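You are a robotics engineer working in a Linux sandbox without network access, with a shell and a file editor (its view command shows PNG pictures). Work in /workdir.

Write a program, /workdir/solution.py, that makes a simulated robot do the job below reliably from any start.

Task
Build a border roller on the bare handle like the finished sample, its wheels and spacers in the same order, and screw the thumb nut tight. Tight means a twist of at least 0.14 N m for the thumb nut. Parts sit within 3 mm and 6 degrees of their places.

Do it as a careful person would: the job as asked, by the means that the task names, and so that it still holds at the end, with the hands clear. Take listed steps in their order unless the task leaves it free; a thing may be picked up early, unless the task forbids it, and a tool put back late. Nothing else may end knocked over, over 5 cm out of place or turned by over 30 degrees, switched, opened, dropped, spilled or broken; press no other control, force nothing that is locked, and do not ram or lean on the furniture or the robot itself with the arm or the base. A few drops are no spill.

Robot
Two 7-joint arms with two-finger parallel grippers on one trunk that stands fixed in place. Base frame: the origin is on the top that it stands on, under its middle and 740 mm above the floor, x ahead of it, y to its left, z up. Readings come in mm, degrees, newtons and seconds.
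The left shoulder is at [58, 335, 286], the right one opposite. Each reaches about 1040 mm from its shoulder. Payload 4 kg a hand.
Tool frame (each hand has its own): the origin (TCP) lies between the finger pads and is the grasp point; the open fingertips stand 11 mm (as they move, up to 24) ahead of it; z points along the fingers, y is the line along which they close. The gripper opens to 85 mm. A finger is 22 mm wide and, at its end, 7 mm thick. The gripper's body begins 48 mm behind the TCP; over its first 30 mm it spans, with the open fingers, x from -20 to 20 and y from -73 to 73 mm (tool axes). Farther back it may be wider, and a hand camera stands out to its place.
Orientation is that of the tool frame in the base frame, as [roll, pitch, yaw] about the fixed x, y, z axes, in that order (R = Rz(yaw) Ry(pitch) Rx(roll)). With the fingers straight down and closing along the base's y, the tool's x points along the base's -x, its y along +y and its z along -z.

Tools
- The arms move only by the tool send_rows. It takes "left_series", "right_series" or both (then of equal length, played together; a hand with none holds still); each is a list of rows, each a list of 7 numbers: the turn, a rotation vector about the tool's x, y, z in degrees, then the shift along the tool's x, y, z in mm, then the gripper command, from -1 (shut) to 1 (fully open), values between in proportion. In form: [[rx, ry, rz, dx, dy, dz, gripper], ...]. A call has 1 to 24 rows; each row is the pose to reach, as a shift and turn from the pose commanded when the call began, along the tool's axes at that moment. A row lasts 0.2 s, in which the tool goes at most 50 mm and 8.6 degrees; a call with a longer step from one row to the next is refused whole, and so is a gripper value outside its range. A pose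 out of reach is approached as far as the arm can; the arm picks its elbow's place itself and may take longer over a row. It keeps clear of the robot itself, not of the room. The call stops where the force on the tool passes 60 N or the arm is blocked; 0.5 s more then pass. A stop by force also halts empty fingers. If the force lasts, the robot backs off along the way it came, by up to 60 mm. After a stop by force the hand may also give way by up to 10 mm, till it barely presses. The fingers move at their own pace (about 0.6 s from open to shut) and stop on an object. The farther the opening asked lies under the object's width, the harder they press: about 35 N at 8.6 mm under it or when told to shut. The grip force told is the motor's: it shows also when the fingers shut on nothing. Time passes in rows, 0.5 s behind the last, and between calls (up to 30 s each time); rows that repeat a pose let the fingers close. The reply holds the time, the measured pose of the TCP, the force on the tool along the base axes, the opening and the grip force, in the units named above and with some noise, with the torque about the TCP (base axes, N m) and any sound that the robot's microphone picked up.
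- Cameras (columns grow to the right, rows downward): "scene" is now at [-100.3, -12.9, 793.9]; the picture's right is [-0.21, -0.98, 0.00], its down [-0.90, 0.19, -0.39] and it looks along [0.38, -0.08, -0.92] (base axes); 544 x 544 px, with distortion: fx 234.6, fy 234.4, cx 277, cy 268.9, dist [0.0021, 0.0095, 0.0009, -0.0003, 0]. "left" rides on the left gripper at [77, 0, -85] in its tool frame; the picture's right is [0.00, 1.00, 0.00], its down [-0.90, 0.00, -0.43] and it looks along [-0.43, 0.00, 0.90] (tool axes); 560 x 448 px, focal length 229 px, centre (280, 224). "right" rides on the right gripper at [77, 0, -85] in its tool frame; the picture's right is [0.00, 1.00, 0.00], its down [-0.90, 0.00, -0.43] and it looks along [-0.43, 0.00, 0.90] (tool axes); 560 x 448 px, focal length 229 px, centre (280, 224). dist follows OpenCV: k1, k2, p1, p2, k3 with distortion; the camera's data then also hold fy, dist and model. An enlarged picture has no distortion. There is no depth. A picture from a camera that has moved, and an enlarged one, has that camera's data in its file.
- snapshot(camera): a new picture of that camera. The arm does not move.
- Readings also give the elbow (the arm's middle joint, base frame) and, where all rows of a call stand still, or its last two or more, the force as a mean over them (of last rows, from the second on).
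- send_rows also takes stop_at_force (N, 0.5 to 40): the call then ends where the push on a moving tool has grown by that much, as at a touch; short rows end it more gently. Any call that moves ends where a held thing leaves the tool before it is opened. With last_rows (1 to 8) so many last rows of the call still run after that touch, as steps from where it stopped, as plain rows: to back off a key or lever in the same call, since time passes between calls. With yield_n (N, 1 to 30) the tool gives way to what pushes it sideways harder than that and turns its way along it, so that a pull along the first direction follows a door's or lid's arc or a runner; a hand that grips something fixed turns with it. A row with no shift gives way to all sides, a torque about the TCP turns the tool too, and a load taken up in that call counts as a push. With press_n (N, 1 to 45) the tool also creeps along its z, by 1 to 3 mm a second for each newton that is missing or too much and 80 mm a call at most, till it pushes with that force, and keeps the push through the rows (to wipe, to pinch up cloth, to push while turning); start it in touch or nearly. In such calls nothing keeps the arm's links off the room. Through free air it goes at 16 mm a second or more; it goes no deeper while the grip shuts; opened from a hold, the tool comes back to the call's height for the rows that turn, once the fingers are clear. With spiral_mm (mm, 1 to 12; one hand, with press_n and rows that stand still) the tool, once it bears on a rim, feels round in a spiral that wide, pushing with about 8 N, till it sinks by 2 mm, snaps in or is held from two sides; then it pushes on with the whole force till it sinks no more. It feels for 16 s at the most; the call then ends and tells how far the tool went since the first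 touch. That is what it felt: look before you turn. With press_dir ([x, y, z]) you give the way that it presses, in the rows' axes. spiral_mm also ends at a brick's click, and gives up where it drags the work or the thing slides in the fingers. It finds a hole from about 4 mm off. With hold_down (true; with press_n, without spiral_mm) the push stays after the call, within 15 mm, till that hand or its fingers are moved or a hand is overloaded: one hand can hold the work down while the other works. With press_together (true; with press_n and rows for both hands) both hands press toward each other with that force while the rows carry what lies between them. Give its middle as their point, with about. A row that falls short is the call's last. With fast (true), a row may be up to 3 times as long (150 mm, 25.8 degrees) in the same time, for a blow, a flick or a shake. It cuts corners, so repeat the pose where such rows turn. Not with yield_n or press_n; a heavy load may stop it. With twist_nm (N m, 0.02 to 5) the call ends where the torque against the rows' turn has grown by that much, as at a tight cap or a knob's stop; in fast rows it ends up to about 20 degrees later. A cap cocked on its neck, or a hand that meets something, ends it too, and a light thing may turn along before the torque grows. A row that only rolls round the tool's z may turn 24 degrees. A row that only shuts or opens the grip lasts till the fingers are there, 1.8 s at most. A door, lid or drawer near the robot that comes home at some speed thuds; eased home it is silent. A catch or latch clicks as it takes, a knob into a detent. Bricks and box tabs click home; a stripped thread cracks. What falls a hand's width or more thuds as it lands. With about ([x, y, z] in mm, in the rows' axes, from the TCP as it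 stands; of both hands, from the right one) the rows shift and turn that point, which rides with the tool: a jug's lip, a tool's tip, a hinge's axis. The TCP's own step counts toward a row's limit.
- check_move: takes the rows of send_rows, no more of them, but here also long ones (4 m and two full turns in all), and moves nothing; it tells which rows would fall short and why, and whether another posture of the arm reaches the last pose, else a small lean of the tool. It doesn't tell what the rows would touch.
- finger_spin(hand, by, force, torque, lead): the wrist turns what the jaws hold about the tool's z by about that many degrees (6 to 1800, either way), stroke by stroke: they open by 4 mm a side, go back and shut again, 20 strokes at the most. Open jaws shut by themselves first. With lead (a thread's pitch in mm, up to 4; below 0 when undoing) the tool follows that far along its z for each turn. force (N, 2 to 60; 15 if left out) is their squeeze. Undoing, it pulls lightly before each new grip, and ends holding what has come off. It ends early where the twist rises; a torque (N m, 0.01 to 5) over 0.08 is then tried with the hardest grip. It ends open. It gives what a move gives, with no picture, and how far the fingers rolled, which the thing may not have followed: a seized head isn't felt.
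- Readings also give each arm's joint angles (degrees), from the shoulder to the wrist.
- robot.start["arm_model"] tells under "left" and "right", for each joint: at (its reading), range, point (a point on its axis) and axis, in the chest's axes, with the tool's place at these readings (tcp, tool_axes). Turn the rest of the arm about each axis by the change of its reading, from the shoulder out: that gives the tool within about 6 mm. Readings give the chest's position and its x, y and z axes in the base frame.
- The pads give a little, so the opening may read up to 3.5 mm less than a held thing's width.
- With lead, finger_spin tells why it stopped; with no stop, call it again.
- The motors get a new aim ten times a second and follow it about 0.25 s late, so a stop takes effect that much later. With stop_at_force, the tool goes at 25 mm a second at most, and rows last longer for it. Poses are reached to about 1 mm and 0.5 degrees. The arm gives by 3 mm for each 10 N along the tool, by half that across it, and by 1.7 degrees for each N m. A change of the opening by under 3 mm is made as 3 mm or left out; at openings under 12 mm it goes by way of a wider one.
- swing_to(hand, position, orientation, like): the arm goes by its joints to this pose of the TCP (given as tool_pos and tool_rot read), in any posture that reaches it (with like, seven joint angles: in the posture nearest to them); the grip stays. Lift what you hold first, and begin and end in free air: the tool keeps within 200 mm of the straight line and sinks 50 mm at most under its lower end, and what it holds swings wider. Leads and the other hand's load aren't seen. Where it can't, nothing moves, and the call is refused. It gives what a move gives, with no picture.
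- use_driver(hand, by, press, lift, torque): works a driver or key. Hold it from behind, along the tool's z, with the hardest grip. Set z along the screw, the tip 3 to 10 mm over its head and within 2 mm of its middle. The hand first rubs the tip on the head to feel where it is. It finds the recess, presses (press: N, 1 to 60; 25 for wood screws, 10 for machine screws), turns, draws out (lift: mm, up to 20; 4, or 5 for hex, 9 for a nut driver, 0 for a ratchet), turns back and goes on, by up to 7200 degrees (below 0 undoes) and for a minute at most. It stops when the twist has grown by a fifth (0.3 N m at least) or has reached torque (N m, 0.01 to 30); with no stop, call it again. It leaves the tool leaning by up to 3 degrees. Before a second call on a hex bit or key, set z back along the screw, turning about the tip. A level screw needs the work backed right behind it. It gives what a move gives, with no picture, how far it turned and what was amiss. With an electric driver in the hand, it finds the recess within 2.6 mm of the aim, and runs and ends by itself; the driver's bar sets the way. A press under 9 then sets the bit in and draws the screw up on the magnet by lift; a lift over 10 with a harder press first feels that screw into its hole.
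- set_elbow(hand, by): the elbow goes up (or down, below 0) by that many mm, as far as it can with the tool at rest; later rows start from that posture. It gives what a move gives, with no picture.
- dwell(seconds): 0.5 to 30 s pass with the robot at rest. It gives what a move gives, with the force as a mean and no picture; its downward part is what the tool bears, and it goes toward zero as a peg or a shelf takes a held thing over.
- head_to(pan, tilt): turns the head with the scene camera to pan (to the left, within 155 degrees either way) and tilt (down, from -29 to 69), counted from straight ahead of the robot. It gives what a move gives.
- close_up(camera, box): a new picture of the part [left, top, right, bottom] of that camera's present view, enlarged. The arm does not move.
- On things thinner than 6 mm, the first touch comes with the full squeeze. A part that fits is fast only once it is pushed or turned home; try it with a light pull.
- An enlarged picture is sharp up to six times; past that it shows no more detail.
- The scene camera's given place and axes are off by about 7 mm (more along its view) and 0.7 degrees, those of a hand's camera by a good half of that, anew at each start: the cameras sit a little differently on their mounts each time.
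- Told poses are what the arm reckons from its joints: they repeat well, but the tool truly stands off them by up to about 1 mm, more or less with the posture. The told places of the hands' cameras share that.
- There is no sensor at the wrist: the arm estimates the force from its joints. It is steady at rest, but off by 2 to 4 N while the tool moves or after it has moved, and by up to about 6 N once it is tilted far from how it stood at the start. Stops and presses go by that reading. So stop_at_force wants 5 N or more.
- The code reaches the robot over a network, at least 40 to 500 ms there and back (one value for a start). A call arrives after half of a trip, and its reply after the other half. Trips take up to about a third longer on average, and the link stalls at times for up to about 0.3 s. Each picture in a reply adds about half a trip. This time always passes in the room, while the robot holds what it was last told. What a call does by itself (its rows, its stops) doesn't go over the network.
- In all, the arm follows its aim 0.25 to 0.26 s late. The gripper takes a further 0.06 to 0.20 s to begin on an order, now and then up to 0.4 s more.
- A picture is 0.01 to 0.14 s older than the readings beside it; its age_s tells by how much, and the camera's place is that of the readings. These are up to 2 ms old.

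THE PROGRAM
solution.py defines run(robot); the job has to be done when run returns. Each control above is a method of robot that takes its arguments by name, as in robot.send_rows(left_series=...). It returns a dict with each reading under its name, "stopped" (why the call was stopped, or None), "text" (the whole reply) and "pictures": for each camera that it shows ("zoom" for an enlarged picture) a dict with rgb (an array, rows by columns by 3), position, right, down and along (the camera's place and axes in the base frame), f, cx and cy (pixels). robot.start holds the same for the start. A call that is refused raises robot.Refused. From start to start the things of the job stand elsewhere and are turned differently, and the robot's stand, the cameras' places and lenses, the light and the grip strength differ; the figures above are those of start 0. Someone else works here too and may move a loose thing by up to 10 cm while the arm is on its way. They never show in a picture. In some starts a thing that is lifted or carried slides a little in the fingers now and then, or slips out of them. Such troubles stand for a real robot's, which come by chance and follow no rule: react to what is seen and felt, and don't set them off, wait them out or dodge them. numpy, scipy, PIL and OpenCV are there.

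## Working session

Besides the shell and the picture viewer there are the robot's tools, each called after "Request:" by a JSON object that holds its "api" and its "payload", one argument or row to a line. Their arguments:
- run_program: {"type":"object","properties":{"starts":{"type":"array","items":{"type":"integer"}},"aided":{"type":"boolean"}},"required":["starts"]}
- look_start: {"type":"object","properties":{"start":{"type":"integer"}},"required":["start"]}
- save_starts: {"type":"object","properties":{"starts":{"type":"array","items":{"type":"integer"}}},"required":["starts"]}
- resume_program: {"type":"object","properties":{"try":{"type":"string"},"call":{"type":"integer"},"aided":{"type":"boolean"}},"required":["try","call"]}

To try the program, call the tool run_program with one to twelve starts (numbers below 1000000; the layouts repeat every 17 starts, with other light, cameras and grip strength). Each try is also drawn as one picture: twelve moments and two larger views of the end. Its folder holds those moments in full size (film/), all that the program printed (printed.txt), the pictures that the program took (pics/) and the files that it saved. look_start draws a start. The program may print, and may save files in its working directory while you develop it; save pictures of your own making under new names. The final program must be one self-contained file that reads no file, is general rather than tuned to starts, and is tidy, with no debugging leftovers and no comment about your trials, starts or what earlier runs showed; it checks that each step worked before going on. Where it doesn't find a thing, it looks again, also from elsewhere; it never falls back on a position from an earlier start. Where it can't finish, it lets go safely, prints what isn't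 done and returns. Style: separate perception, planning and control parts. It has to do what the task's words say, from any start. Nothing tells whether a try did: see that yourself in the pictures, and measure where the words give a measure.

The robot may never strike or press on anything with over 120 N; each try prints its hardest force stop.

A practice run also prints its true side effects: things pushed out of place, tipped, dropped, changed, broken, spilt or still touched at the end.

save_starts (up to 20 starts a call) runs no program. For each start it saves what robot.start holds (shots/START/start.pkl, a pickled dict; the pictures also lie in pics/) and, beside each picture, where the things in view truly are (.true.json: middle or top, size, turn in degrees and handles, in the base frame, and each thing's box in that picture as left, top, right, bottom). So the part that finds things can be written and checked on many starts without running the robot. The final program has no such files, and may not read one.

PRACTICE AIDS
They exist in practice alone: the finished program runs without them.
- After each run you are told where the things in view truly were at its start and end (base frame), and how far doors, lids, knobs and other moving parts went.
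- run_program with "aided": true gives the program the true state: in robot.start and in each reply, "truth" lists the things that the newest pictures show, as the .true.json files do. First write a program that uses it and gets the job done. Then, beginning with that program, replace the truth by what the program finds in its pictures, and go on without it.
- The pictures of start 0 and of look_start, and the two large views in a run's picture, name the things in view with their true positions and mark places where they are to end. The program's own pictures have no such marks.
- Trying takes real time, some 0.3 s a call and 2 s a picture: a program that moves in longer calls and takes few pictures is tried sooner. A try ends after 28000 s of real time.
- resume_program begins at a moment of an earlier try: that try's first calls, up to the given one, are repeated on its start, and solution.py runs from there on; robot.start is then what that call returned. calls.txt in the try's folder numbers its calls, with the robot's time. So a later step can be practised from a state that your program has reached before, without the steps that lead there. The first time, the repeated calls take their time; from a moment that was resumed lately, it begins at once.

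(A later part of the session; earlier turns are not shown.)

View /workdir/dev/lefts0.png

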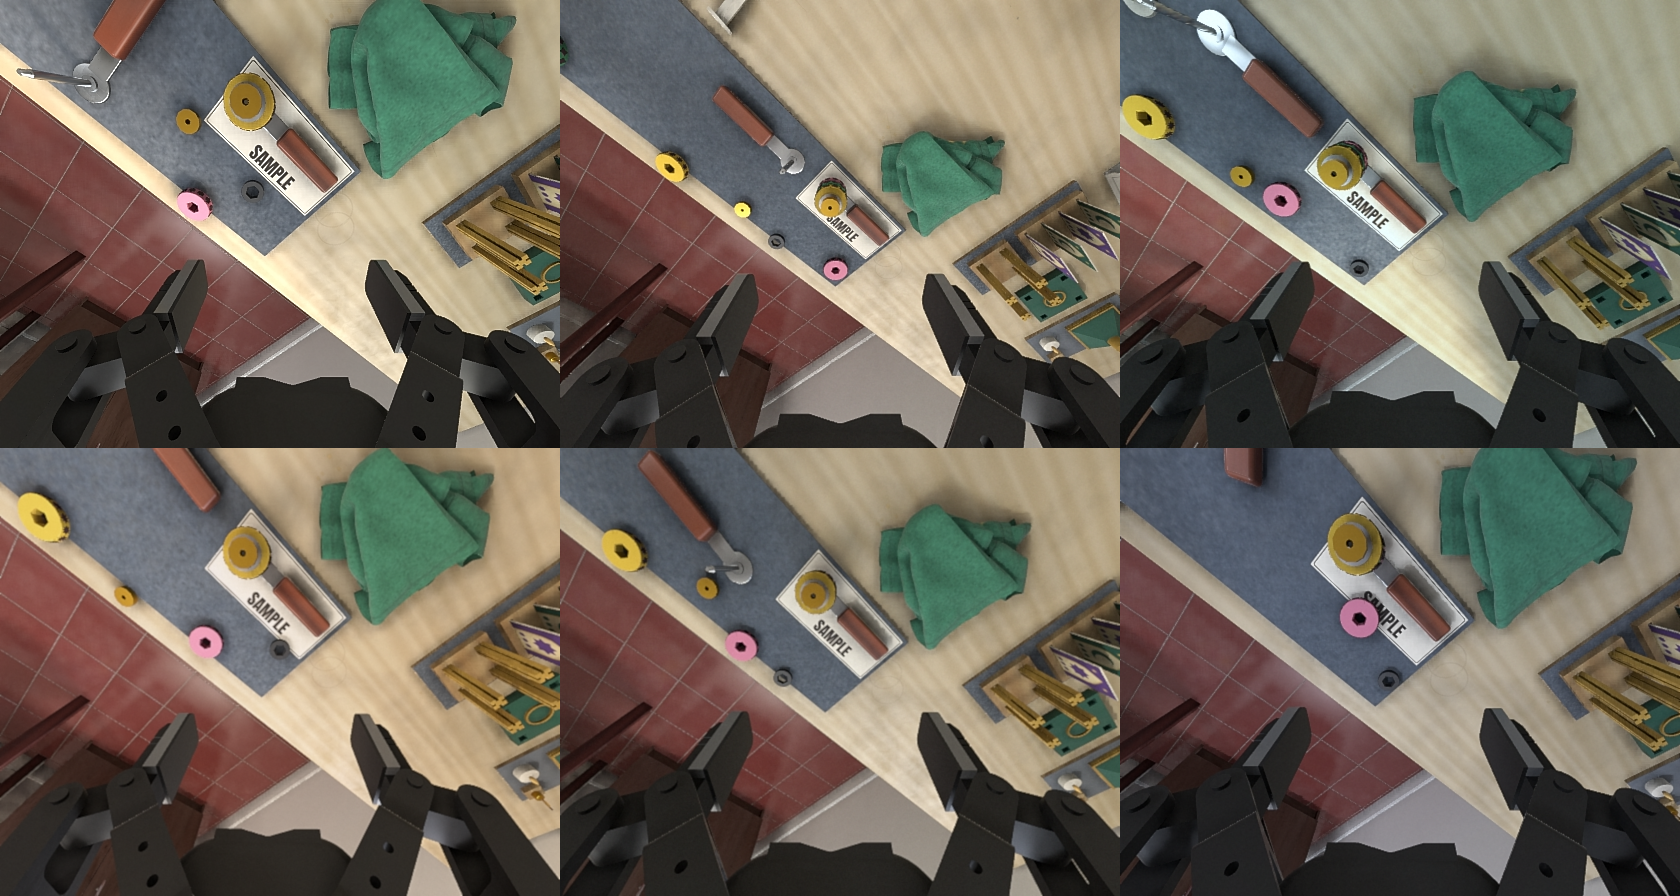

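View /workdir/dev/scenes1.png

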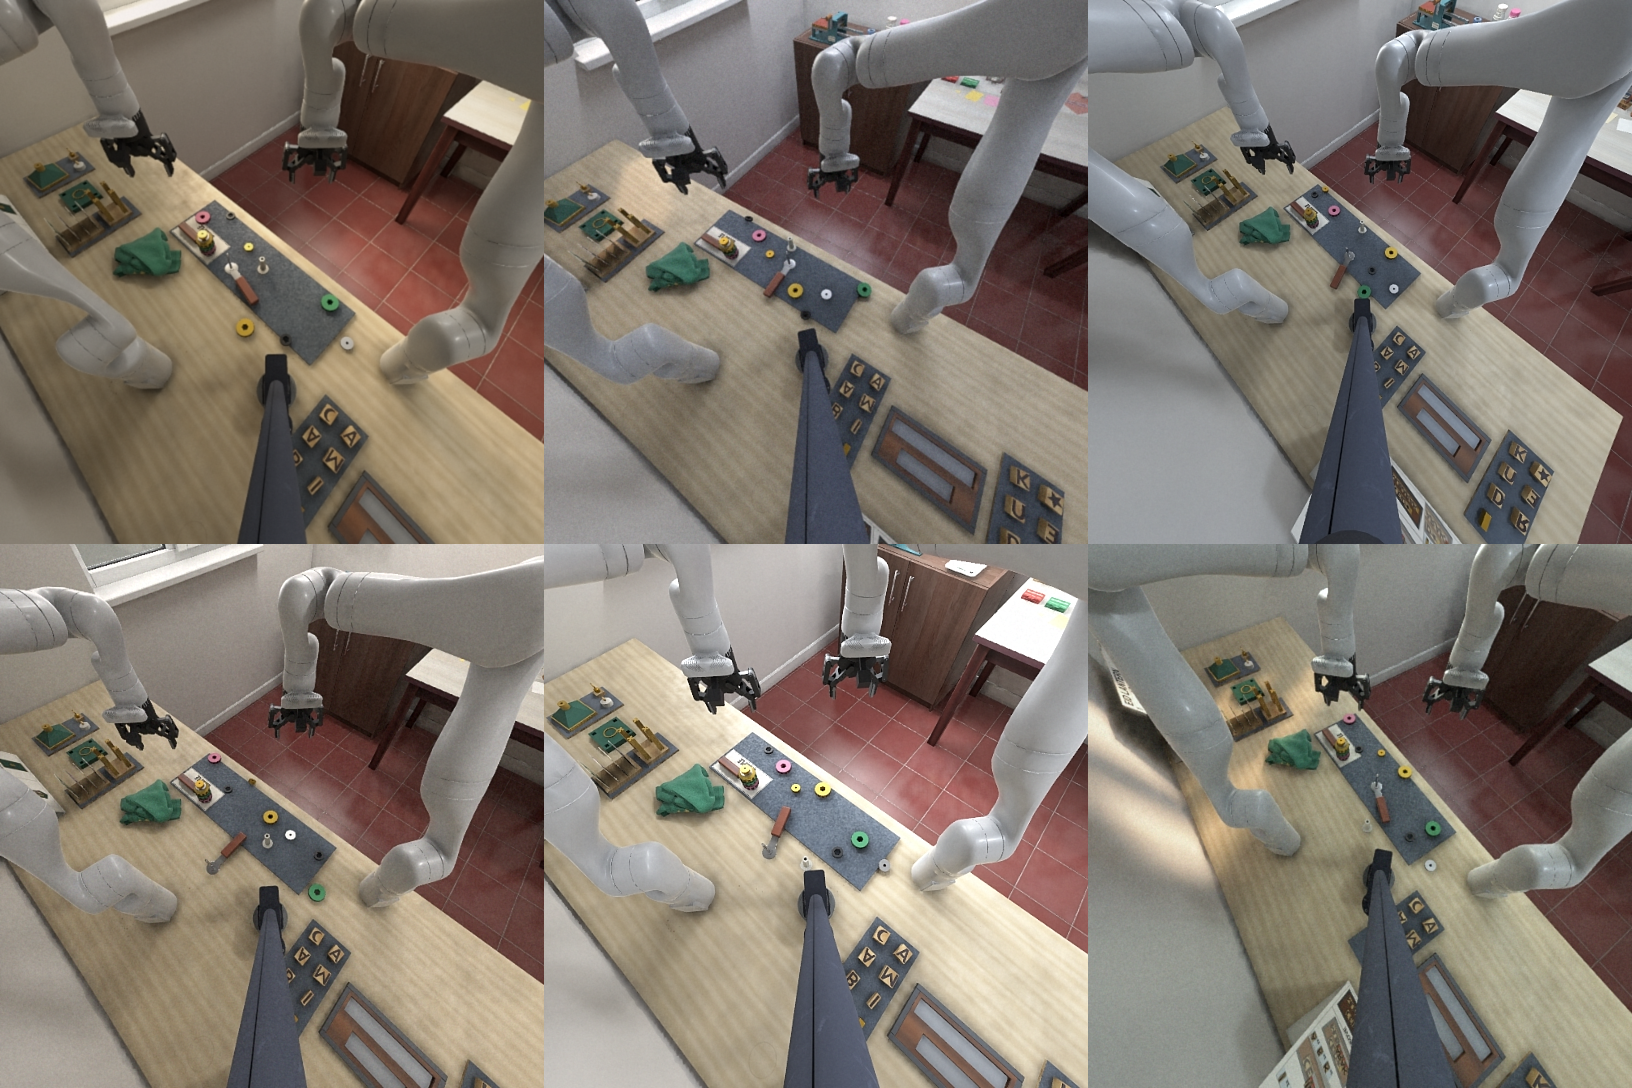

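```bash
cd /workdir; cat > dev/base.py <<'E'
import numpy as np, cv2, pickle
from scipy.spatial.transform import Rotation as Rot
def pose(r,h):
    return np.array(r[h+'_tool_pos'],float), Rot.from_euler('xyz',r[h+'_tool_rot'],degrees=True).as_matrix()
def down(yaw):
    return Rot.from_euler('xyz',[180,0,180+yaw],degrees=True).as_matrix()
class R:
    def __init__(s,robot):
        s.r=robot; s.last=robot.start; s.grip={'left':1.,'right':1.}; s.n=0
    def call(s,name,**k):
        o=getattr(s.r,name)(**k)
        if 'left_tool_pos' in o: s.last=o
        return o
    def move(s,h,p,Rm=None,g=None,step=45,**kw):
        if g is not None: s.grip[h]=g
        for it in range(4):
            p0,R0=pose(s.last,h)
            Rt=R0 if Rm is None else Rm
            d=R0.T@(np.array(p)-p0); w=Rot.from_matrix(R0.T@Rt).as_rotvec(degrees=True)
            n=int(max(1,np.ceil(np.linalg.norm(d)/step),np.ceil(np.linalg.norm(w)/8)))
            m=min(n,24)
            rows=[[*(w*i/n),*(d*i/n),s.grip[h]] for i in range(1,m+1)]
            o=s.call('send_rows',**{h+'_series':[[float(x) for x in r] for r in rows]},**kw)
            if o['stopped']: print('STOP',o['stopped'])
            if m==n or o['stopped']: break
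        p1,R1=pose(o,h)
        print('move',h,np.round(p,1),'err',np.round(p1-p,1),np.round(Rot.from_matrix(Rt.T@R1).as_rotvec(degrees=True),1),o[h+'_joint angles'],'pics',list(o.get('pictures',{})))
        return o
    def save(s,pic,name):
        cv2.imwrite(name+'.png',pic['rgb'][:,:,::-1])
        pickle.dump((pic,{k:v for k,v in s.last.items() if k!='pictures'}),open(name+'.pkl','wb'))
def proj(pic,P):
    d=np.array(P,float)-pic['position']
    z=d@pic['along']
    return np.array([pic['cx']+pic['f']*(d@pic['right'])/z,pic['cy']+pic['f']*(d@pic['down'])/z])
CAM=np.array([77,0,-85.])
ALONG=np.array([-0.4315,0,0.902])
def lookpose(P,yaw,pitch,dist):
    # camera looks at P from the heading yaw, pitch degrees under the level
    Rm=down(yaw)@Rot.from_euler('y',0,degrees=True).as_matrix()
    tilt=(90-25.56)-pitch
    Rm=down(yaw)@Rot.from_euler('y',-tilt,degrees=True).as_matrix()
    a=Rm@ALONG
    return np.array(P)-a*dist-Rm@CAM,Rm
E
cat dev/base.py > solution.py; cat >> solution.py <<'E'
def run(robot):
    r=R(robot)
    print(robot.start.keys())
    T={ (t['name']+str(i)):t for i,t in enumerate(robot.start['truth'])}
    def zoom(h,P,half,name):
        o=r.call('snapshot',camera=h); pic=o['pictures'][h]
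        print(o['text'])
        u=proj(pic,P); z=(np.array(P)-pic['position'])@pic['along']; w=half*pic['f']/z
        box=[int(max(0,u[0]-w)),int(max(0,u[1]-w)),int(min(560,u[0]+w)),int(min(448,u[1]+w))]
        o=r.call('close_up',camera=h,box=box)
        z=o['pictures']['zoom']
        print(box,{k:(v if k!='rgb' else v.shape) for k,v in z.items()}); print(o['text'])
        r.save(z,name); r.save(pic,name+'_full')
    r.move('right',[400,-350,300],down(0))
    S=[452-62*np.cos(np.radians(46)),230-62*np.sin(np.radians(46)),55]
    p,Rm=lookpose(S,0,50,260)
    o=r.move('left',p,Rm); print(o['text'])
    zoom('left',S,65,'sampleA')
    p,Rm=lookpose(S,-45,25,260)
    r.move('left',p+[0,0,80],Rm)
    p,Rm=lookpose(S,-45,35,300)
    r.move('left',p,Rm)
    zoom('left',S,65,'sampleB')
    for nm,P,half,pitch,dist in [('handle',[385,-20,50],70,64,260),('nut',[428,99,15],25,64,250),('pink',[545,87,15],35,64,220),('spacer',[525,177,13],25,75,220),('yellow',[192,-39,15],35,85,220),('core',[139,41,32],45,85,240)]:
        p,Rm=lookpose(P,-30,pitch,dist)
        r.move('left',p,Rm)
        zoom('left',P,half,nm)
E
```

```text
(no output)
```

Request:
{"api": "run_program", "payload": {
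  "starts": [0],
  "aided": true
}}

```text
start 0: the program ran to its end; ended at 24 s after 26 calls; force stops 0; side effects: none; picture: runs/002_start0/film.png
truly, at the start (base frame, mm): roller handle middle [342.0, 28.0, 54.0], turned 132.0 degrees; roller core middle [139.0, 41.0, 32.0], turned 42.0 degrees; pink pattern wheel middle [545.0, 87.0, 15.0], turned 25.0 degrees; black spacer middle [97.0, -10.0, 5.0], turned -102.0 degrees; green pattern wheel middle [169.0, -161.0, 15.0], turned 41.0 degrees; black spacer middle [525.0, 177.0, 13.0], turned -109.0 degrees; yellow pattern wheel middle [192.0, -39.0, 15.0], turned 131.0 degrees; end collar middle [141.0, -227.0, 13.0], turned 80.0 degrees; thumb nut middle [428.0, 99.0, 15.0], turned -18.0 degrees; sample roller middle [452.0, 230.0, 56.0], turned 46.0 degrees; green t-shirt middle [381.0, 386.0, 23.0], its own corners (two of the hem, then the upper outer ends) [[458.0, 337.0, 2.0], [450.0, 429.0, 15.0], [404.0, 488.0, 11.0], [334.0, 290.0, 1.0]], the middle of its top edge [328.0, 485.0, 14.0], 24% lying open; lantern post middle [578.0, 507.0, 65.0], turned 45.0 degrees; roller parts board middle [339.0, 30.0, 4.0], turned 46.0 degrees; lantern post middle [539.0, 546.0, 65.0], turned 45.0 degrees; lantern post middle [617.0, 547.0, 65.0], turned 45.0 degrees; lantern post middle [578.0, 586.0, 65.0], turned 45.0 degrees
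truly, at the end (base frame, mm): roller handle middle [342.0, 28.0, 54.0], turned 132.0 degrees; roller core middle [139.0, 41.0, 32.0], turned 42.0 degrees; pink pattern wheel middle [545.0, 87.0, 15.0], turned 25.0 degrees; black spacer middle [97.0, -10.0, 5.0], turned -102.0 degrees; green pattern wheel middle [169.0, -161.0, 15.0], turned 41.0 degrees; black spacer middle [525.0, 177.0, 13.0], turned -109.0 degrees; yellow pattern wheel middle [192.0, -39.0, 15.0], turned 131.0 degrees; end collar middle [141.0, -227.0, 13.0], turned 80.0 degrees; thumb nut middle [428.0, 99.0, 15.0], turned -18.0 degrees; roller parts board middle [339.0, 30.0, 4.0], turned 46.0 degrees; crescent type block middle [-90.0, -163.0, 20.0], turned 49.0 degrees; sample roller middle [452.0, 230.0, 56.0], turned 46.0 degrees; letter a type block middle [-136.0, -117.0, 20.0], turned 42.0 degrees; letter b type block middle [-181.0, -72.0, 20.0], turned 39.0 degrees; type board middle [-182.0, -118.0, 4.0], turned 45.0 degrees; letter a type block middle [-137.0, -209.0, 20.0], turned -143.0 degrees
, 'right': array([ 4.986e-01,  8.668e-01, -8.000e-04]), 'down': array([ 0.7799, -0.4482,  0.4369]), 'along': array([ 0.3784, -0.2185, -0.8995]), 'f': 834.3, 'cx': 276.4, 'cy': 222.2, 'age_s': 0.021, 'rgb': (448, 560, 3)}
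3.64 times; it has an f, cx and cy of its own
move left [400.3 115.  155.3] err [ 0.1  0.1 -0.4] [ 0.3  0.  -0. ] [-8.4, 38.0, -61.9, 107.0, 39.1, 59.0, 140.1] pics []
taken
[258, 201, 304, 247] {'position': array([332.7, 152.8, 238.7]), 'right': array([ 0.4986,  0.8668, -0.0012]), 'down': array([ 0.78  , -0.448 ,  0.4369]), 'along': array([ 0.3782, -0.2187, -0.8994]), 'f': 2230.9, 'cx': 270.3, 'cy': 224.0, 'age_s': 0.015, 'rgb': (448, 560, 3)}
9.74 times; it has an f, cx and cy of its own
move left [528.7  96.4 128.3] err [0.8 0.4 0.9] [-0.2  0.   0.1] [-2.5, 51.1, -55.3, 84.3, 44.2, 67.4, 150.3] pics []
taken
[243, 187, 316, 259] {'position': array([460.7, 134.1, 212. ]), 'right': array([0.5001, 0.866 , 0.0071]), 'down': array([ 0.775 , -0.4511,  0.4425]), 'along': array([ 0.3864, -0.2158, -0.8968]), 'f': 1425.3, 'cx': 283.1, 'cy': 230.2, 'age_s': 0.032, 'rgb': (448, 560, 3)}
6.22 times; it has an f, cx and cy of its own
move left [527.7 175.4 127.8] err [-0.4 -0.9  0.6] [ 0.1 -0.3  0. ] [-7.3, 53.8, -54.3, 79.0, 40.6, 79.2, 160.0] pics []
taken
[255, 197, 307, 250] {'position': array([474. , 203.6, 224.6]), 'right': array([0.4989, 0.8667, 0.0033]), 'down': array([ 0.8362, -0.4824,  0.261 ]), 'along': array([ 0.2278, -0.1275, -0.9653]), 'f': 1936.2, 'cx': 271.5, 'cy': 228.2, 'age_s': 0.016, 'rgb': (448, 560, 3)}
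8.45 times; it has an f, cx and cy of its own
move left [212.  -50.5 127.5] err [ 0.5 -0.2 -1.8] [-0.3 -0.2 -0.2] [29.9, 51.6, -55.9, 90.6, 26.9, 72.9, 119.6] pics []
taken
[243, 187, 317, 260] {'position': array([174.2, -30.6, 231.4]), 'right': array([0.4972, 0.8676, 0.0035]), 'down': array([ 0.864 , -0.4955,  0.0893]), 'along': array([ 0.0792, -0.0414, -0.996 ]), 'f': 1405.7, 'cx': 280.0, 'cy': 227.1, 'age_s': 0.035, 'rgb': (448, 560, 3)}
6.14 times; it has an f, cx and cy of its own
move left [157.5  30.3 164.4] err [0.  0.5 0.4] [ 0.1 -0.2 -0.1] [20.8, 40.3, -63.4, 107.6, 21.0, 67.4, 117.3] pics []
taken
[237, 182, 323, 268] {'position': array([119.9,  51.1, 270.4]), 'right': array([4.976e-01, 8.674e-01, 5.000e-04]), 'down': array([ 0.8642, -0.4958,  0.0851]), 'along': array([ 0.0741, -0.0419, -0.9964]), 'f': 1193.2, 'cx': 280.0, 'cy': 218.8, 'age_s': 0.039, 'rgb': (448, 560, 3)}
5.21 times; it has an f, cx and cy of its own
```

```bash
cd /workdir; ls runs/002_start0 runs/002_start0/pics; head -80 runs/002_start0/printed.txt; cat runs/002_start0/calls.txt | cut -c1-200; cat > dev/mont.py <<'E'
import sys,cv2,numpy as np
out=sys.argv[1]; cols=int(sys.argv[2]); fs=sys.argv[3:]
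import os
W,H=int(os.environ.get('W',560)),int(os.environ.get('H',448))
ims=[]
for f in fs:
    im=cv2.imread(f); s=min(W/im.shape[1],H/im.shape[0]); im=cv2.resize(im,None,fx=s,fy=s,interpolation=cv2.INTER_AREA if s<1 else cv2.INTER_CUBIC)
    c=np.zeros((H,W,3),np.uint8); c[:im.shape[0],:im.shape[1]]=im[:H,:W]
    cv2.putText(c,'/'.join(f.split('/')[-2:])[-40:],(4,14),0,0.45,(0,255,255),1); ims.append(c)
while len(ims)%cols: ims.append(np.zeros((H,W,3),np.uint8))
cv2.imwrite(out,np.vstack([np.hstack(ims[i:i+cols]) for i in range(0,len(ims),cols)]))
E
cd runs/002_start0; python3 ../../dev/mont.py ../../dev/m.png 3 sampleA.png sampleB.png handle.png nut.png pink.png spacer.png yellow.png core.png core_full.png
```

```text
runs/002_start0:
calls.txt
core.pkl
core.png
core_full.pkl
core_full.png
film
film.png
handle.pkl
handle.png
handle_full.pkl
handle_full.png
nut.pkl
nut.png
nut_full.pkl
nut_full.png
pics
pink.pkl
pink.png
pink_full.pkl
pink_full.png
printed.txt
sampleA.pkl
sampleA.png
sampleA_full.pkl
sampleA_full.png
sampleB.pkl
sampleB.png
sampleB_full.pkl
sampleB_full.png
solution.py
spacer.pkl
spacer.png
spacer_full.pkl
spacer_full.png
yellow.pkl
yellow.png
yellow_full.pkl
yellow_full.png

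runs/002_start0/pics:
000_left.json
000_left.png
000_right.json
000_right.png
000_scene.json
000_scene.png
003_left.json
003_left.png
004_zoom.json
004_zoom.png
008_left.json
008_left.png
009_zoom.json
009_zoom.png
012_left.json
012_left.png
013_zoom.json
013_zoom.png
015_left.json
015_left.png
016_zoom.json
016_zoom.png
018_left.json
018_left.png
019_zoom.json
019_zoom.png
022_left.json
022_left.png
023_zoom.json
023_zoom.png
025_left.json
025_left.png
026_zoom.json
026_zoom.png
028_left.json
028_left.png
030_zoom.json
030_zoom.png
dict_keys(['stopped', 'text', 'time_s', 'left_tool_pos', 'left_tool_rot', 'left_contact_force', 'left_torque', 'left_grip_width', 'left_grasp_force', 'left_joint angles', 'left_elbow', 'right_tool_pos', 'right_tool_rot', 'right_contact_force', 'right_torque', 'right_grip_width', 'right_grasp_force', 'right_joint angles', 'right_elbow', 'chest position', 'chest axes', 'head pan, tilt', 'truth', 'pictures', 'arm_model'])
move right [ 400 -350  300] err [ 0.1 -0.5  0.3] [-0.  -0.1 -0. ] [-45.3, 9.5, -48.2, 100.8, 7.4, 72.8, 175.5] pics []
move left [337.6 185.4 191. ] err [-0.3  0.1 -0. ] [ 0.1  0.  -0.2] [-23.0, 8.2, -63.4, 129.4, 27.0, 38.6, 120.4] pics []
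time_s: 3.6
left_tool_pos: [337.3, 185.5, 191.0]
left_tool_rot: [-179.9, 14.4, -179.8]
left_contact_force: [-1.0, -1.2, 0.8]
left_torque: [0.22, 0.26, -0.09]
left_grip_width: 85.0
left_grasp_force: 0.0
left_joint angles: [-23.0, 8.2, -63.4, 129.4, 27.0, 38.6, 120.4]
left_elbow: [107.0, 360.2, 703.0]
right_tool_pos: [400.0, -350.2, 300.2]
right_tool_rot: [-179.9, 0.0, -179.9]
right_contact_force: [0.7, -0.2, 0.4]
right_torque: [0.0, 0.02, -0.1]
right_grip_width: 85.0
right_grasp_force: 0.1
right_joint angles: [-45.1, 9.6, -48.0, 100.8, 7.5, 72.9, 175.3]
right_elbow: [100.9, -380.8, 701.8]
left joints allow a turn about the tool's z of: [120.0, -300.0]
chest position: [-0.1, -0.0, 285.9]
chest axes: [[1.0, 0.0001, 0.0], [-0.0001, 1.0, 0.0], [0.0, 0.0, 1.0]]
head pan, tilt: [-12.1, 67.2]
taken
[223, 168, 337, 282] {'position': array([241.1, 184.6, 253.4]), 'right': array([-3.1e-03,  1.0e+00, -9.0e-04]), 'down': array([0.7669, 0.003 , 0.6418]), 'along': array([ 0.6418,  0.0012, -0.7669]), 'f': 900.2, 'cx': 280.0, 'cy': 220.1, 'age_s': 0.044, 'rgb': (448, 560, 3)}
3.93 times; it has an f, cx and cy of its own
move left [322.5 271.8 228.1] err [  6.  -24.8  -8.8] [ -5.6   7.1 -11.4] [-92.3, 35.4, -122.0, 144.8, 52.8, 31.1, 144.8] pics []
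STOP stopped in row 2 (left hand): the arm was blocked (upper arm on something outside); the commanded pose is now the measured one
move left [312.1 282.2 190.9] err [ 12.1 -10.8   2.7] [-1.5  0.8 -2.9] [-93.5, 34.3, -110.2, 144.2, 42.7, 27.8, 174.2] pics []
taken
[223, 165, 326, 268] {'position': array([242.5, 342.5, 230.6]), 'right': array([ 0.6652,  0.7467, -0.0009]), 'down': array([ 0.4375, -0.3888,  0.8108]), 'along': array([ 0.6051, -0.5397, -0.5853]), 'f': 996.3, 'cx': 303.9, 'cy': 256.6, 'age_s': 0.024, 'rgb': (448, 560, 3)}
4.35 times; it has an f, cx and cy of its own
move left [353.5  -1.8 199.2] err [-0.6 -0.2 -0.1] [ 0.   0.2 -0. ] [11.2, 37.9, -61.0, 95.4, 35.5, 68.1, 129.1] pics []
taken
[219, 163, 343, 286] {'position': array([285.1,  35.9, 282.8]), 'right': array([ 4.986e-01,  8.668e-01, -8.000e-04]), 'down': array([ 0.7799, -0.4482,  0.4369]), 'along': array([ 0.3784, -0.2185, -0.8995]), 'f': 834.3, 'cx': 276.4, 'cy': 222.2, 'age_s': 0.021, 'rgb': (448, 560, 3)}
3.64 times; it has an f, cx and cy of its own
move left [400.3 115.  155.3] err [ 0.1  0.1 -0.4] [ 0.3  0.  -0. ] [-8.4, 38.0, -61.9, 107.0, 39.1, 59.0, 140.1] pics []
taken
[258, 201, 304, 247] {'position': array([332.7, 152.8, 238.7]), 'right': array([ 0.4986,  0.8668, -0.0012]), 'down': array([ 0.78  , -0.448 ,  0.4369]), 'along': array([ 0.3782, -0.2187, -0.8994]), 'f': 2230.9, 'cx': 270.3, 'cy': 224.0, 'age_s': 0.015, 'rgb': (448, 560, 3)}
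9.74 times; it has an f, cx and cy of its own
move left [528.7  96.4 128.3] err [0.8 0.4 0.9] [-0.2  0.   0.1] [-2.5, 51.1, -55.3, 84.3, 44.2, 67.4, 150.3] pics []
taken
[243, 187, 316, 259] {'position': array([460.7, 134.1, 212. ]), 'right': array([0.5001, 0.866 , 0.0071]), 'down': array([ 0.775 , -0.4511,  0.4425]), 'along': array([ 0.3864, -0.2158, -0.8968]), 'f': 1425.3, 'cx': 283.1, 'cy': 230.2, 'age_s': 0.032, 'rgb': (448, 560, 3)}
6.22 times; it has an f, cx and cy of its own
move left [527.7 175.4 127.8] err [-0.4 -0.9  0.6] [ 0.1 -0.3  0. ] [-7.3, 53.8, -54.3, 79.0, 40.6, 79.2, 160.0] pics []
taken
[255, 197, 307, 250] {'position': array([474. , 203.6, 224.6]), 'right': array([0.4989, 0.8667, 0.0033]), 'down': array([ 0.8362, -0.4824,  0.261 ]), 'along': array([ 0.2278, -0.1275, -0.9653]), 'f': 1936.2, 'cx': 271.5, 'cy': 228.2, 'age_s': 0.016, 'rgb': (448, 560, 3)}
8.45 times; it has an f, cx and cy of its own
move left [212.  -50.5 127.5] err [ 0.5 -0.2 -1.8] [-0.3 -0.2 -0.2] [29.9, 51.6, -55.9, 90.6, 26.9, 72.9, 119.6] pics []
taken
[243, 187, 317, 260] {'position': array([174.2, -30.6, 231.4]), 'right': array([0.4972, 0.8676, 0.0035]), 'down': array([ 0.864 , -0.4955,  0.0893]), 'along': array([ 0.0792, -0.0414, -0.996 ]), 'f': 1405.7, 'cx': 280.0, 'cy': 227.1, 'age_s': 0.035, 'rgb': (448, 560, 3)}
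6.14 times; it has an f, cx and cy of its own
move left [157.5  30.3 164.4] err [0.  0.5 0.4] [ 0.1 -0.2 -0.1] [20.8, 40.3, -63.4, 107.6, 21.0, 67.4, 117.3] pics []
taken
[237, 182, 323, 268] {'position': array([119.9,  51.1, 270.4]), 'right': array([4.976e-01, 8.674e-01, 5.000e-04]), 'down': array([ 0.8642, -0.4958,  0.0851]), 'along': array([ 0.0741, -0.0419, -0.9964]), 'f': 1193.2, 'cx': 280.0, 'cy': 218.8, 'age_s': 0.039, 'rgb': (448, 560, 3)}
5.21 times; it has an f, cx and cy of its own
1 1.9 s send_rows
2 3.6 s send_rows
3 3.8 s snapshot
4 4.1 s close_up
5 7.3 s send_rows
6 9.7 s send_rows
7 9.9 s snapshot
8 10.2 s close_up
9 13.1 s send_rows
10 13.3 s snapshot
11 13.6 s close_up
12 15.0 s send_rows
13 15.2 s snapshot
14 15.5 s close_up
15 16.9 s send_rows
16 17.1 s snapshot
17 17.4 s close_up
18 18.6 s send_rows
19 18.8 s snapshot
20 19.1 s close_up
21 21.7 s send_rows
22 21.9 s snapshot
23 22.1 s close_up
24 23.6 s send_rows
25 23.7 s snapshot
26 24.0 s close_up
```

View /workdir/dev/m.png

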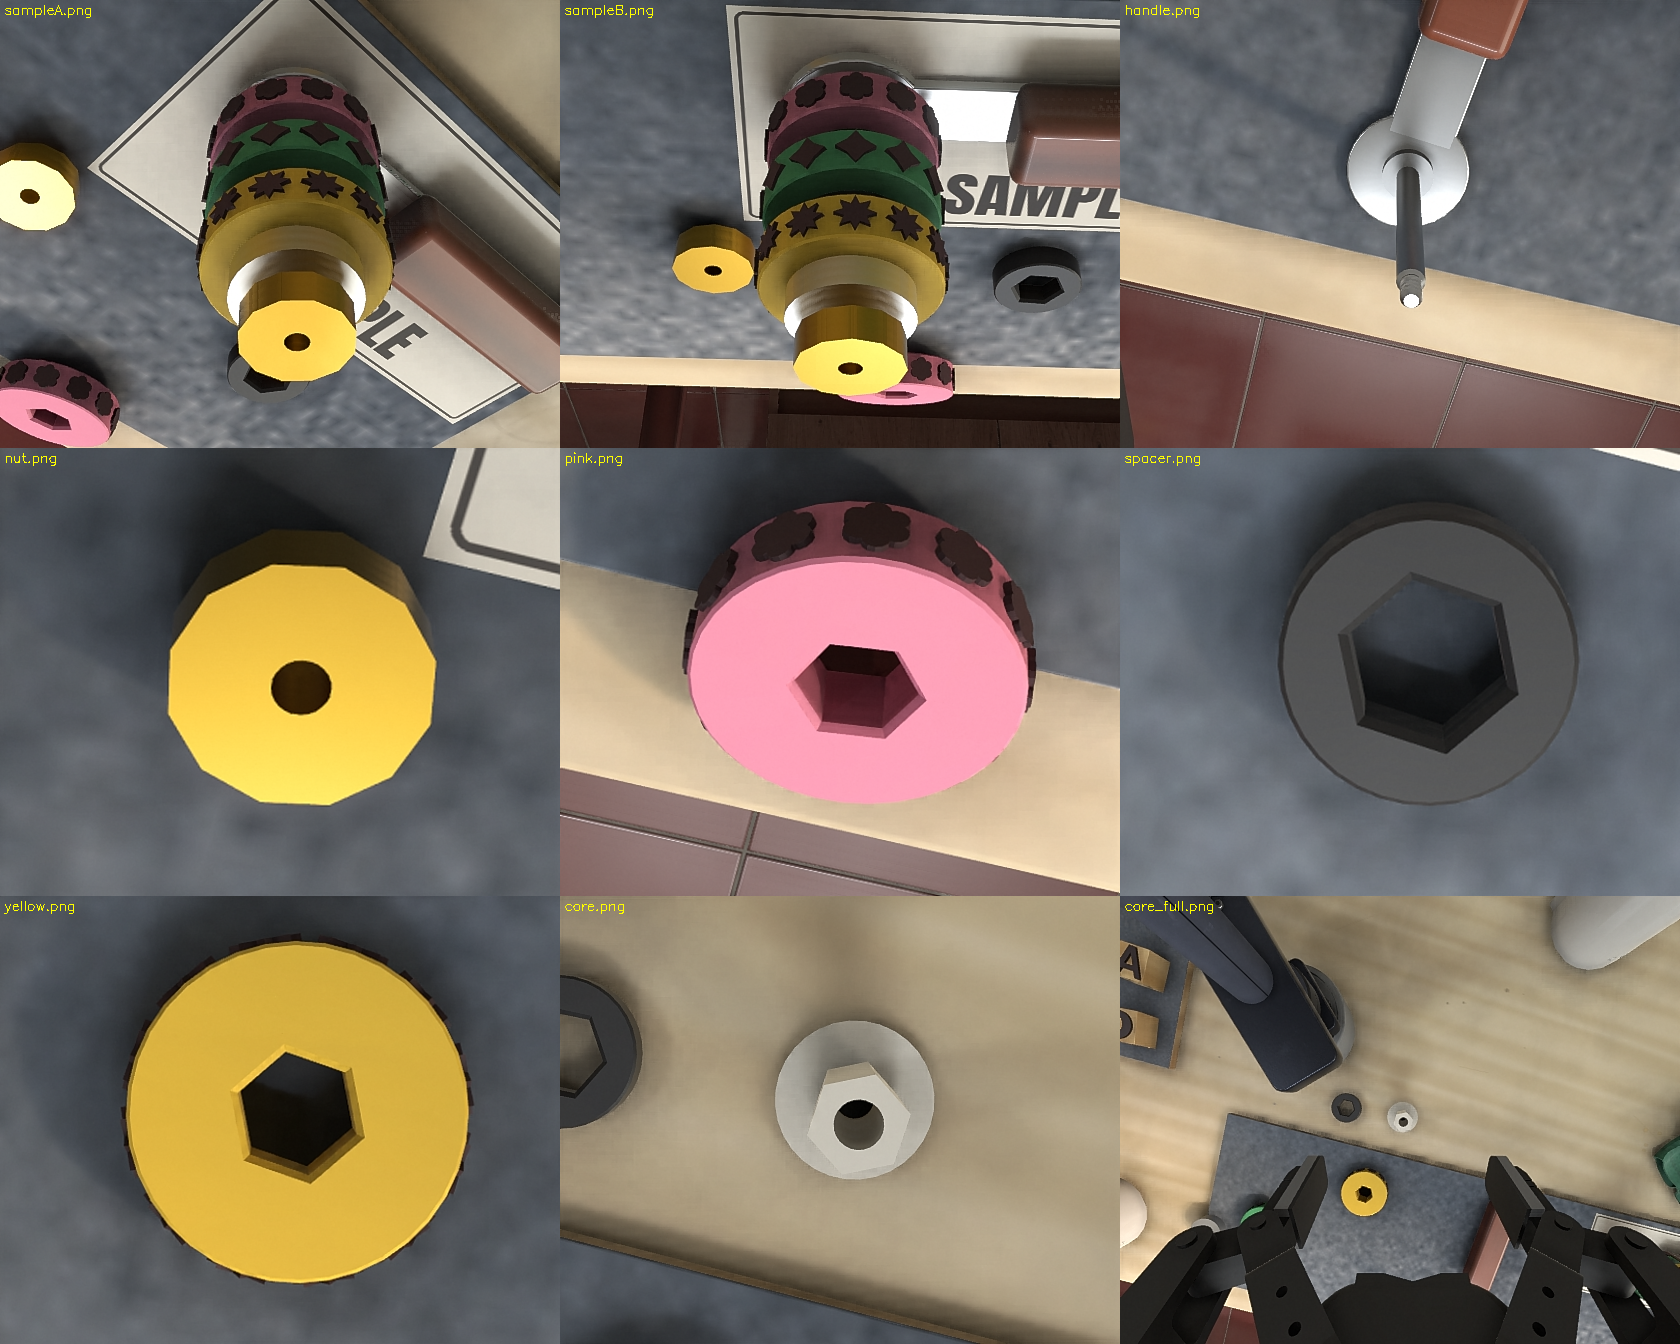

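View /workdir/runs/002_start0/film.png

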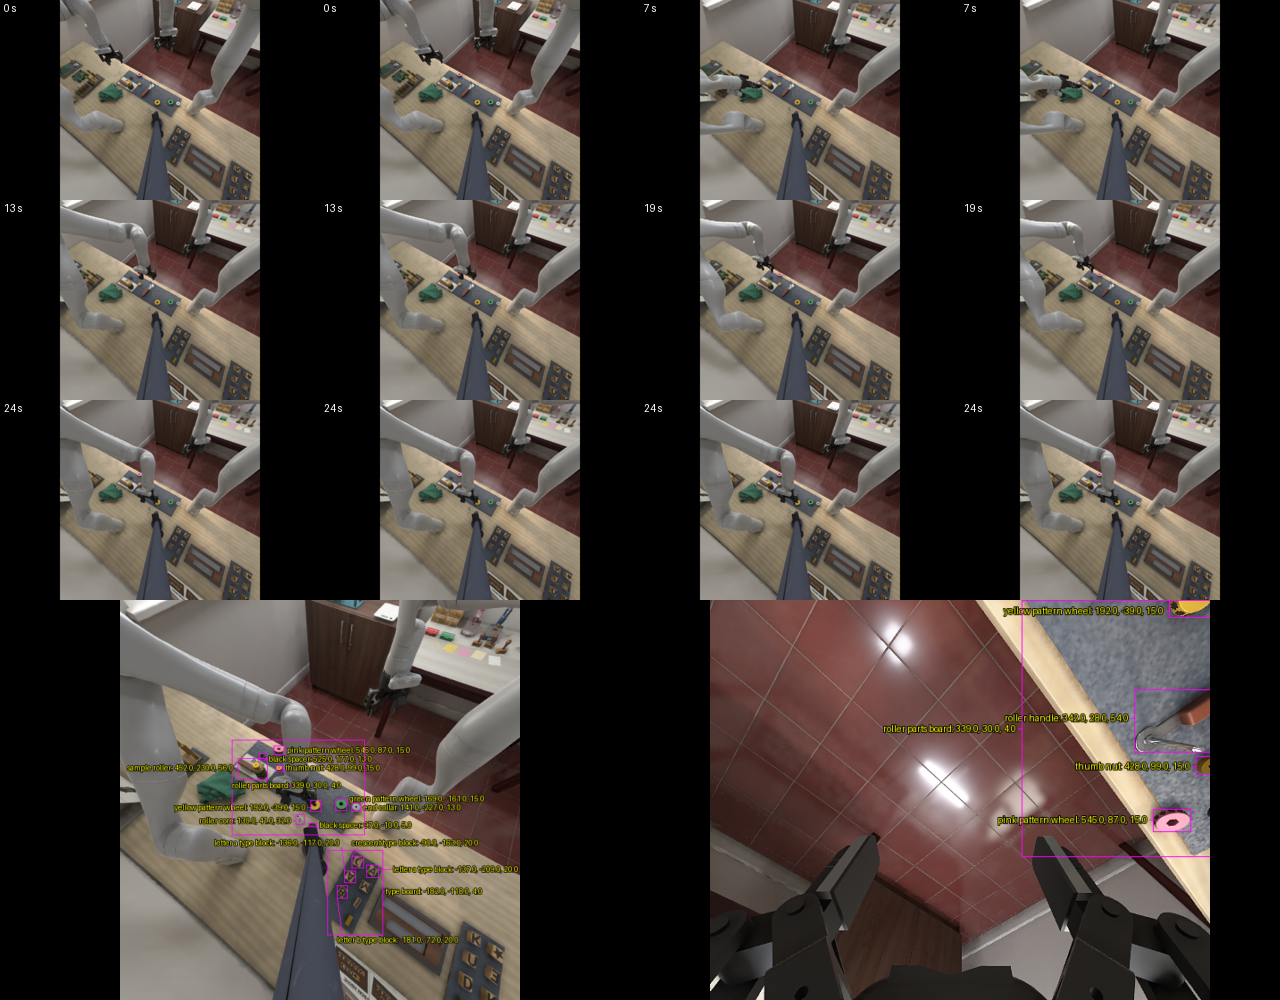

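```bash
cd /workdir; ls -la runs/002_start0/film; python3 -c "import numba" ; python3 -c "import torch"; python3 -c "import matplotlib"; python3 -c "import sklearn"; pip list 2>/dev/null | head -30; which gcc cc
```

```text
total 2608
drwxr-xr-x 2 agent agent   4096 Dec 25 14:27 .
drwxr-xr-x 4 agent agent   4096 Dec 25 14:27 ..
-rw-r--r-- 1 agent agent 226880 Jan  1  1970 00_0s.png
-rw-r--r-- 1 agent agent 226880 Jan  1  1970 01_0s.png
-rw-r--r-- 1 agent agent 214134 Jan  1  1970 02_7s.png
-rw-r--r-- 1 agent agent 214134 Jan  1  1970 03_7s.png
-rw-r--r-- 1 agent agent 217136 Jan  1  1970 04_13s.png
-rw-r--r-- 1 agent agent 217136 Jan  1  1970 05_13s.png
-rw-r--r-- 1 agent agent 218168 Jan  1  1970 06_19s.png
-rw-r--r-- 1 agent agent 218168 Jan  1  1970 07_19s.png
-rw-r--r-- 1 agent agent 214977 Jan  1  1970 08_24s.png
-rw-r--r-- 1 agent agent 214977 Jan  1  1970 09_24s.png
-rw-r--r-- 1 agent agent 224027 Jan  1  1970 10_24s.png
-rw-r--r-- 1 agent agent 224027 Jan  1  1970 11_24s.pngTraceback (most recent call last):
  File "<string>", line 1, in <module>
    import numba
ModuleNotFoundError: No module named 'numba'
Traceback (most recent call last):
  File "<string>", line 1, in <module>
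    import torch
ModuleNotFoundError: No module named 'torch'
Traceback (most recent call last):
  File "<string>", line 1, in <module>
    import matplotlib
ModuleNotFoundError: No module named 'matplotlib'
Traceback (most recent call last):
  File "<string>", line 1, in <module>
    import sklearn
ModuleNotFoundError: No module named 'sklearn'
which: no gcc in (/usr/local/sbin:/usr/local/bin:/usr/sbin:/usr/bin:/sbin:/bin)
which: no cc in (/usr/local/sbin:/usr/local/bin:/usr/sbin:/usr/bin:/sbin:/bin)
```

```bash
cd /workdir; cat dev/base.py > solution.py; cat >> solution.py <<'E'
def run(robot):
    r=R(robot)
    def snap(h,name,P=None,half=None):
        o=r.call('snapshot',camera=h); pic=o['pictures'][h]
        r.save(pic,name+'_full')
        if P is None: return
        u=proj(pic,P); z=(np.array(P)-pic['position'])@pic['along']; w=half*pic['f']/z
        H,W=pic['rgb'].shape[:2]
        box=[int(max(0,u[0]-w*W/H)),int(max(0,u[1]-w)),int(min(W,u[0]+w*W/H)),int(min(H,u[1]+w))]
        o=r.call('close_up',camera=h,box=box)
        r.save(o['pictures']['zoom'],name)
    # left gripper seen from the right hand
    r.move('left',[480,150,300],down(0))
    p,Rm=lookpose([480,150,400],90,0,420)
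    print(robot.check_move(right_series=[[0,0,0,0,0,0,1]])['text'])
    r.move('right',[450,-250,380],down(45))
    r.move('right',p,Rm)
    snap('right','gripSide',[480,150,420],170)
    r.move('left',[480,150,300],down(90))
    snap('right','gripFront',[480,150,420],170)
    snap('right','gripFront85',[480,150,330],70)
    for w in [60,50,33,16,0]:
        r.grip['left']=w/42.5-1
        o=r.call('send_rows',left_series=[[0,0,0,0,0,0,r.grip['left']]]*4)
        print(w,o['left_grip_width'],o['left_tool_pos'],o['left_grasp_force'])
        snap('right','gripFront%d'%w,[480,150,330],70)
    r.move('left',[480,300,300],down(0),g=1)
    r.move('right',[450,-250,380],down(90))
    p,Rm=lookpose([0,0,200],130,15,520)
    r.move('right',p,Rm)
    snap('right','mastA',[0,0,150],200)
    r.move('right',[450,-350,350],down(45))
    p,Rm=lookpose([0,0,200],-130,15,560)
    r.move('left',[480,300,350],down(-100))
    r.move('left',p,Rm)
    snap('left','mastB',[0,0,150],200)
    for pan,tilt in [(90,35),(135,40),(45,30),(-60,40)]:
        r.call('head_to',pan=pan,tilt=tilt)
        snap('scene','head%d'%pan)
E
```

```text
(no output)
```

Request:
{"api": "run_program", "payload": {
  "starts": [0],
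  "aided": true
}}

```text
start 0: the program ran to its end; ended at 45 s after 44 calls; force stops 0; side effects: none; picture: runs/003_start0/film.png
truly, at the start (base frame, mm): roller handle middle [342.0, 28.0, 54.0], turned 132.0 degrees; roller core middle [139.0, 41.0, 32.0], turned 42.0 degrees; pink pattern wheel middle [545.0, 87.0, 15.0], turned 25.0 degrees; black spacer middle [97.0, -10.0, 5.0], turned -102.0 degrees; green pattern wheel middle [169.0, -161.0, 15.0], turned 41.0 degrees; black spacer middle [525.0, 177.0, 13.0], turned -109.0 degrees; yellow pattern wheel middle [192.0, -39.0, 15.0], turned 131.0 degrees; end collar middle [141.0, -227.0, 13.0], turned 80.0 degrees; thumb nut middle [428.0, 99.0, 15.0], turned -18.0 degrees; sample roller middle [452.0, 230.0, 56.0], turned 46.0 degrees; green t-shirt middle [381.0, 386.0, 23.0], its own corners (two of the hem, then the upper outer ends) [[458.0, 337.0, 2.0], [450.0, 429.0, 15.0], [404.0, 488.0, 11.0], [334.0, 290.0, 1.0]], the middle of its top edge [328.0, 485.0, 14.0], 24% lying open; lantern post middle [578.0, 507.0, 65.0], turned 45.0 degrees; roller parts board middle [339.0, 30.0, 4.0], turned 46.0 degrees; lantern post middle [539.0, 546.0, 65.0], turned 45.0 degrees; lantern post middle [617.0, 547.0, 65.0], turned 45.0 degrees; lantern post middle [578.0, 586.0, 65.0], turned 45.0 degrees
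truly, at the end (base frame, mm): roller handle middle [342.0, 28.0, 54.0], turned 132.0 degrees; roller core middle [139.0, 41.0, 32.0], turned 42.0 degrees; pink pattern wheel middle [545.0, 87.0, 15.0], turned 25.0 degrees; black spacer middle [97.0, -10.0, 5.0], turned -102.0 degrees; green pattern wheel middle [169.0, -161.0, 15.0], turned 41.0 degrees; black spacer middle [525.0, 177.0, 13.0], turned -109.0 degrees; yellow pattern wheel middle [192.0, -39.0, 15.0], turned 131.0 degrees; end collar middle [141.0, -227.0, 13.0], turned 80.0 degrees; thumb nut middle [428.0, 99.0, 15.0], turned -18.0 degrees; sample roller middle [452.0, 230.0, 56.0], turned 46.0 degrees; green t-shirt middle [381.0, 386.0, 23.0], its own corners (two of the hem, then the upper outer ends) [[458.0, 337.0, 2.0], [450.0, 429.0, 15.0], [404.0, 488.0, 11.0], [334.0, 290.0, 1.0]], the middle of its top edge [328.0, 485.0, 14.0], 24% lying open; lantern post middle [578.0, 507.0, 65.0], turned 45.0 degrees; lantern post middle [539.0, 546.0, 65.0], turned 45.0 degrees; lantern post middle [617.0, 547.0, 65.0], turned 45.0 degrees; lantern post middle [578.0, 586.0, 65.0], turned 45.0 degrees; lantern parts rack middle [530.0, 594.0, 11.0], turned 45.0 degrees
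move left [480 150 300] err [-0.7 -0.3  0.5] [-0.1 -0.1 -0.1] [-10.7, 30.9, -57.0, 80.5, 25.9, 82.3, 134.0] pics []
every row is in reach
move right [ 450 -250  380] err [0.2 0.3 0.2] [ 0.1 -0.3  0. ] [-36.5, 37.3, -93.9, 78.7, 38.2, 101.0, 175.4] pics []
move right [ 480.  -160.1  432.7] err [ -4.7 -11.8  -7.7] [3.5 8.3 6. ] [-15.3, 90.2, -173.6, 92.0, 78.2, 117.3, 175.4] pics []
move left [480 150 300] err [ 0.5 -0.2 -0.2] [-0.1 -0.1 -0. ] [1.1, 24.8, -34.0, 80.7, 13.9, 78.9, 54.5] pics []
60 60.5 [480.4, 149.6, 299.7] 0.1
50 50.3 [480.4, 149.6, 299.7] 0.0
33 33.1 [480.4, 149.7, 299.7] 0.1
16 16.4 [480.4, 149.7, 299.6] 0.0
0 0.0 [480.5, 149.7, 299.6] 25.1
move left [480 300 300] err [-0.1 -0.1 -0.1] [ 0.  -0.1  0.3] [-33.9, 25.5, -57.1, 87.4, 21.7, 78.8, 155.4] pics []
move right [ 450 -250  380] err [22.8 75.9 44.3] [  0.1 -54.3   7.1] [-16.2, 89.2, -172.0, 91.7, 77.3, 117.3, 175.4] pics []
move right [ 249.1 -296.9  337.8] err [212.7 117.9  82.2] [33.4 -5.8 29.8] [-16.8, 89.8, -172.5, 92.9, 75.2, 117.6, 174.9] pics []
move right [ 450 -350  350] err [ 1.  -1.1  0.8] [-0.1  0.2 -0.1] [-43.8, 58.2, -118.7, 84.6, 56.7, 117.3, 167.8] pics []
move left [480 300 350] err [ -1.   -1.4 -22.1] [ -0.2  -0.6 -40.7] [-34.0, 62.5, -118.3, 83.7, 62.2, 117.4, 175.5] pics []
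move left [274.  326.5 348.1] err [199.6 -27.6 -19.9] [-30.8  41.7 -64.8] [-35.0, 62.7, -119.3, 85.0, 61.6, 116.8, 175.5] pics []
```

```bash
cd /workdir/runs/003_start0; python3 ../../dev/mont.py ../../dev/m.png 3 gripSide.png gripFront.png gripFront85.png gripFront50.png gripFront16.png mastA_full.png head90_full.png head135_full.png head45_full.png
```

```text
(no output)
```

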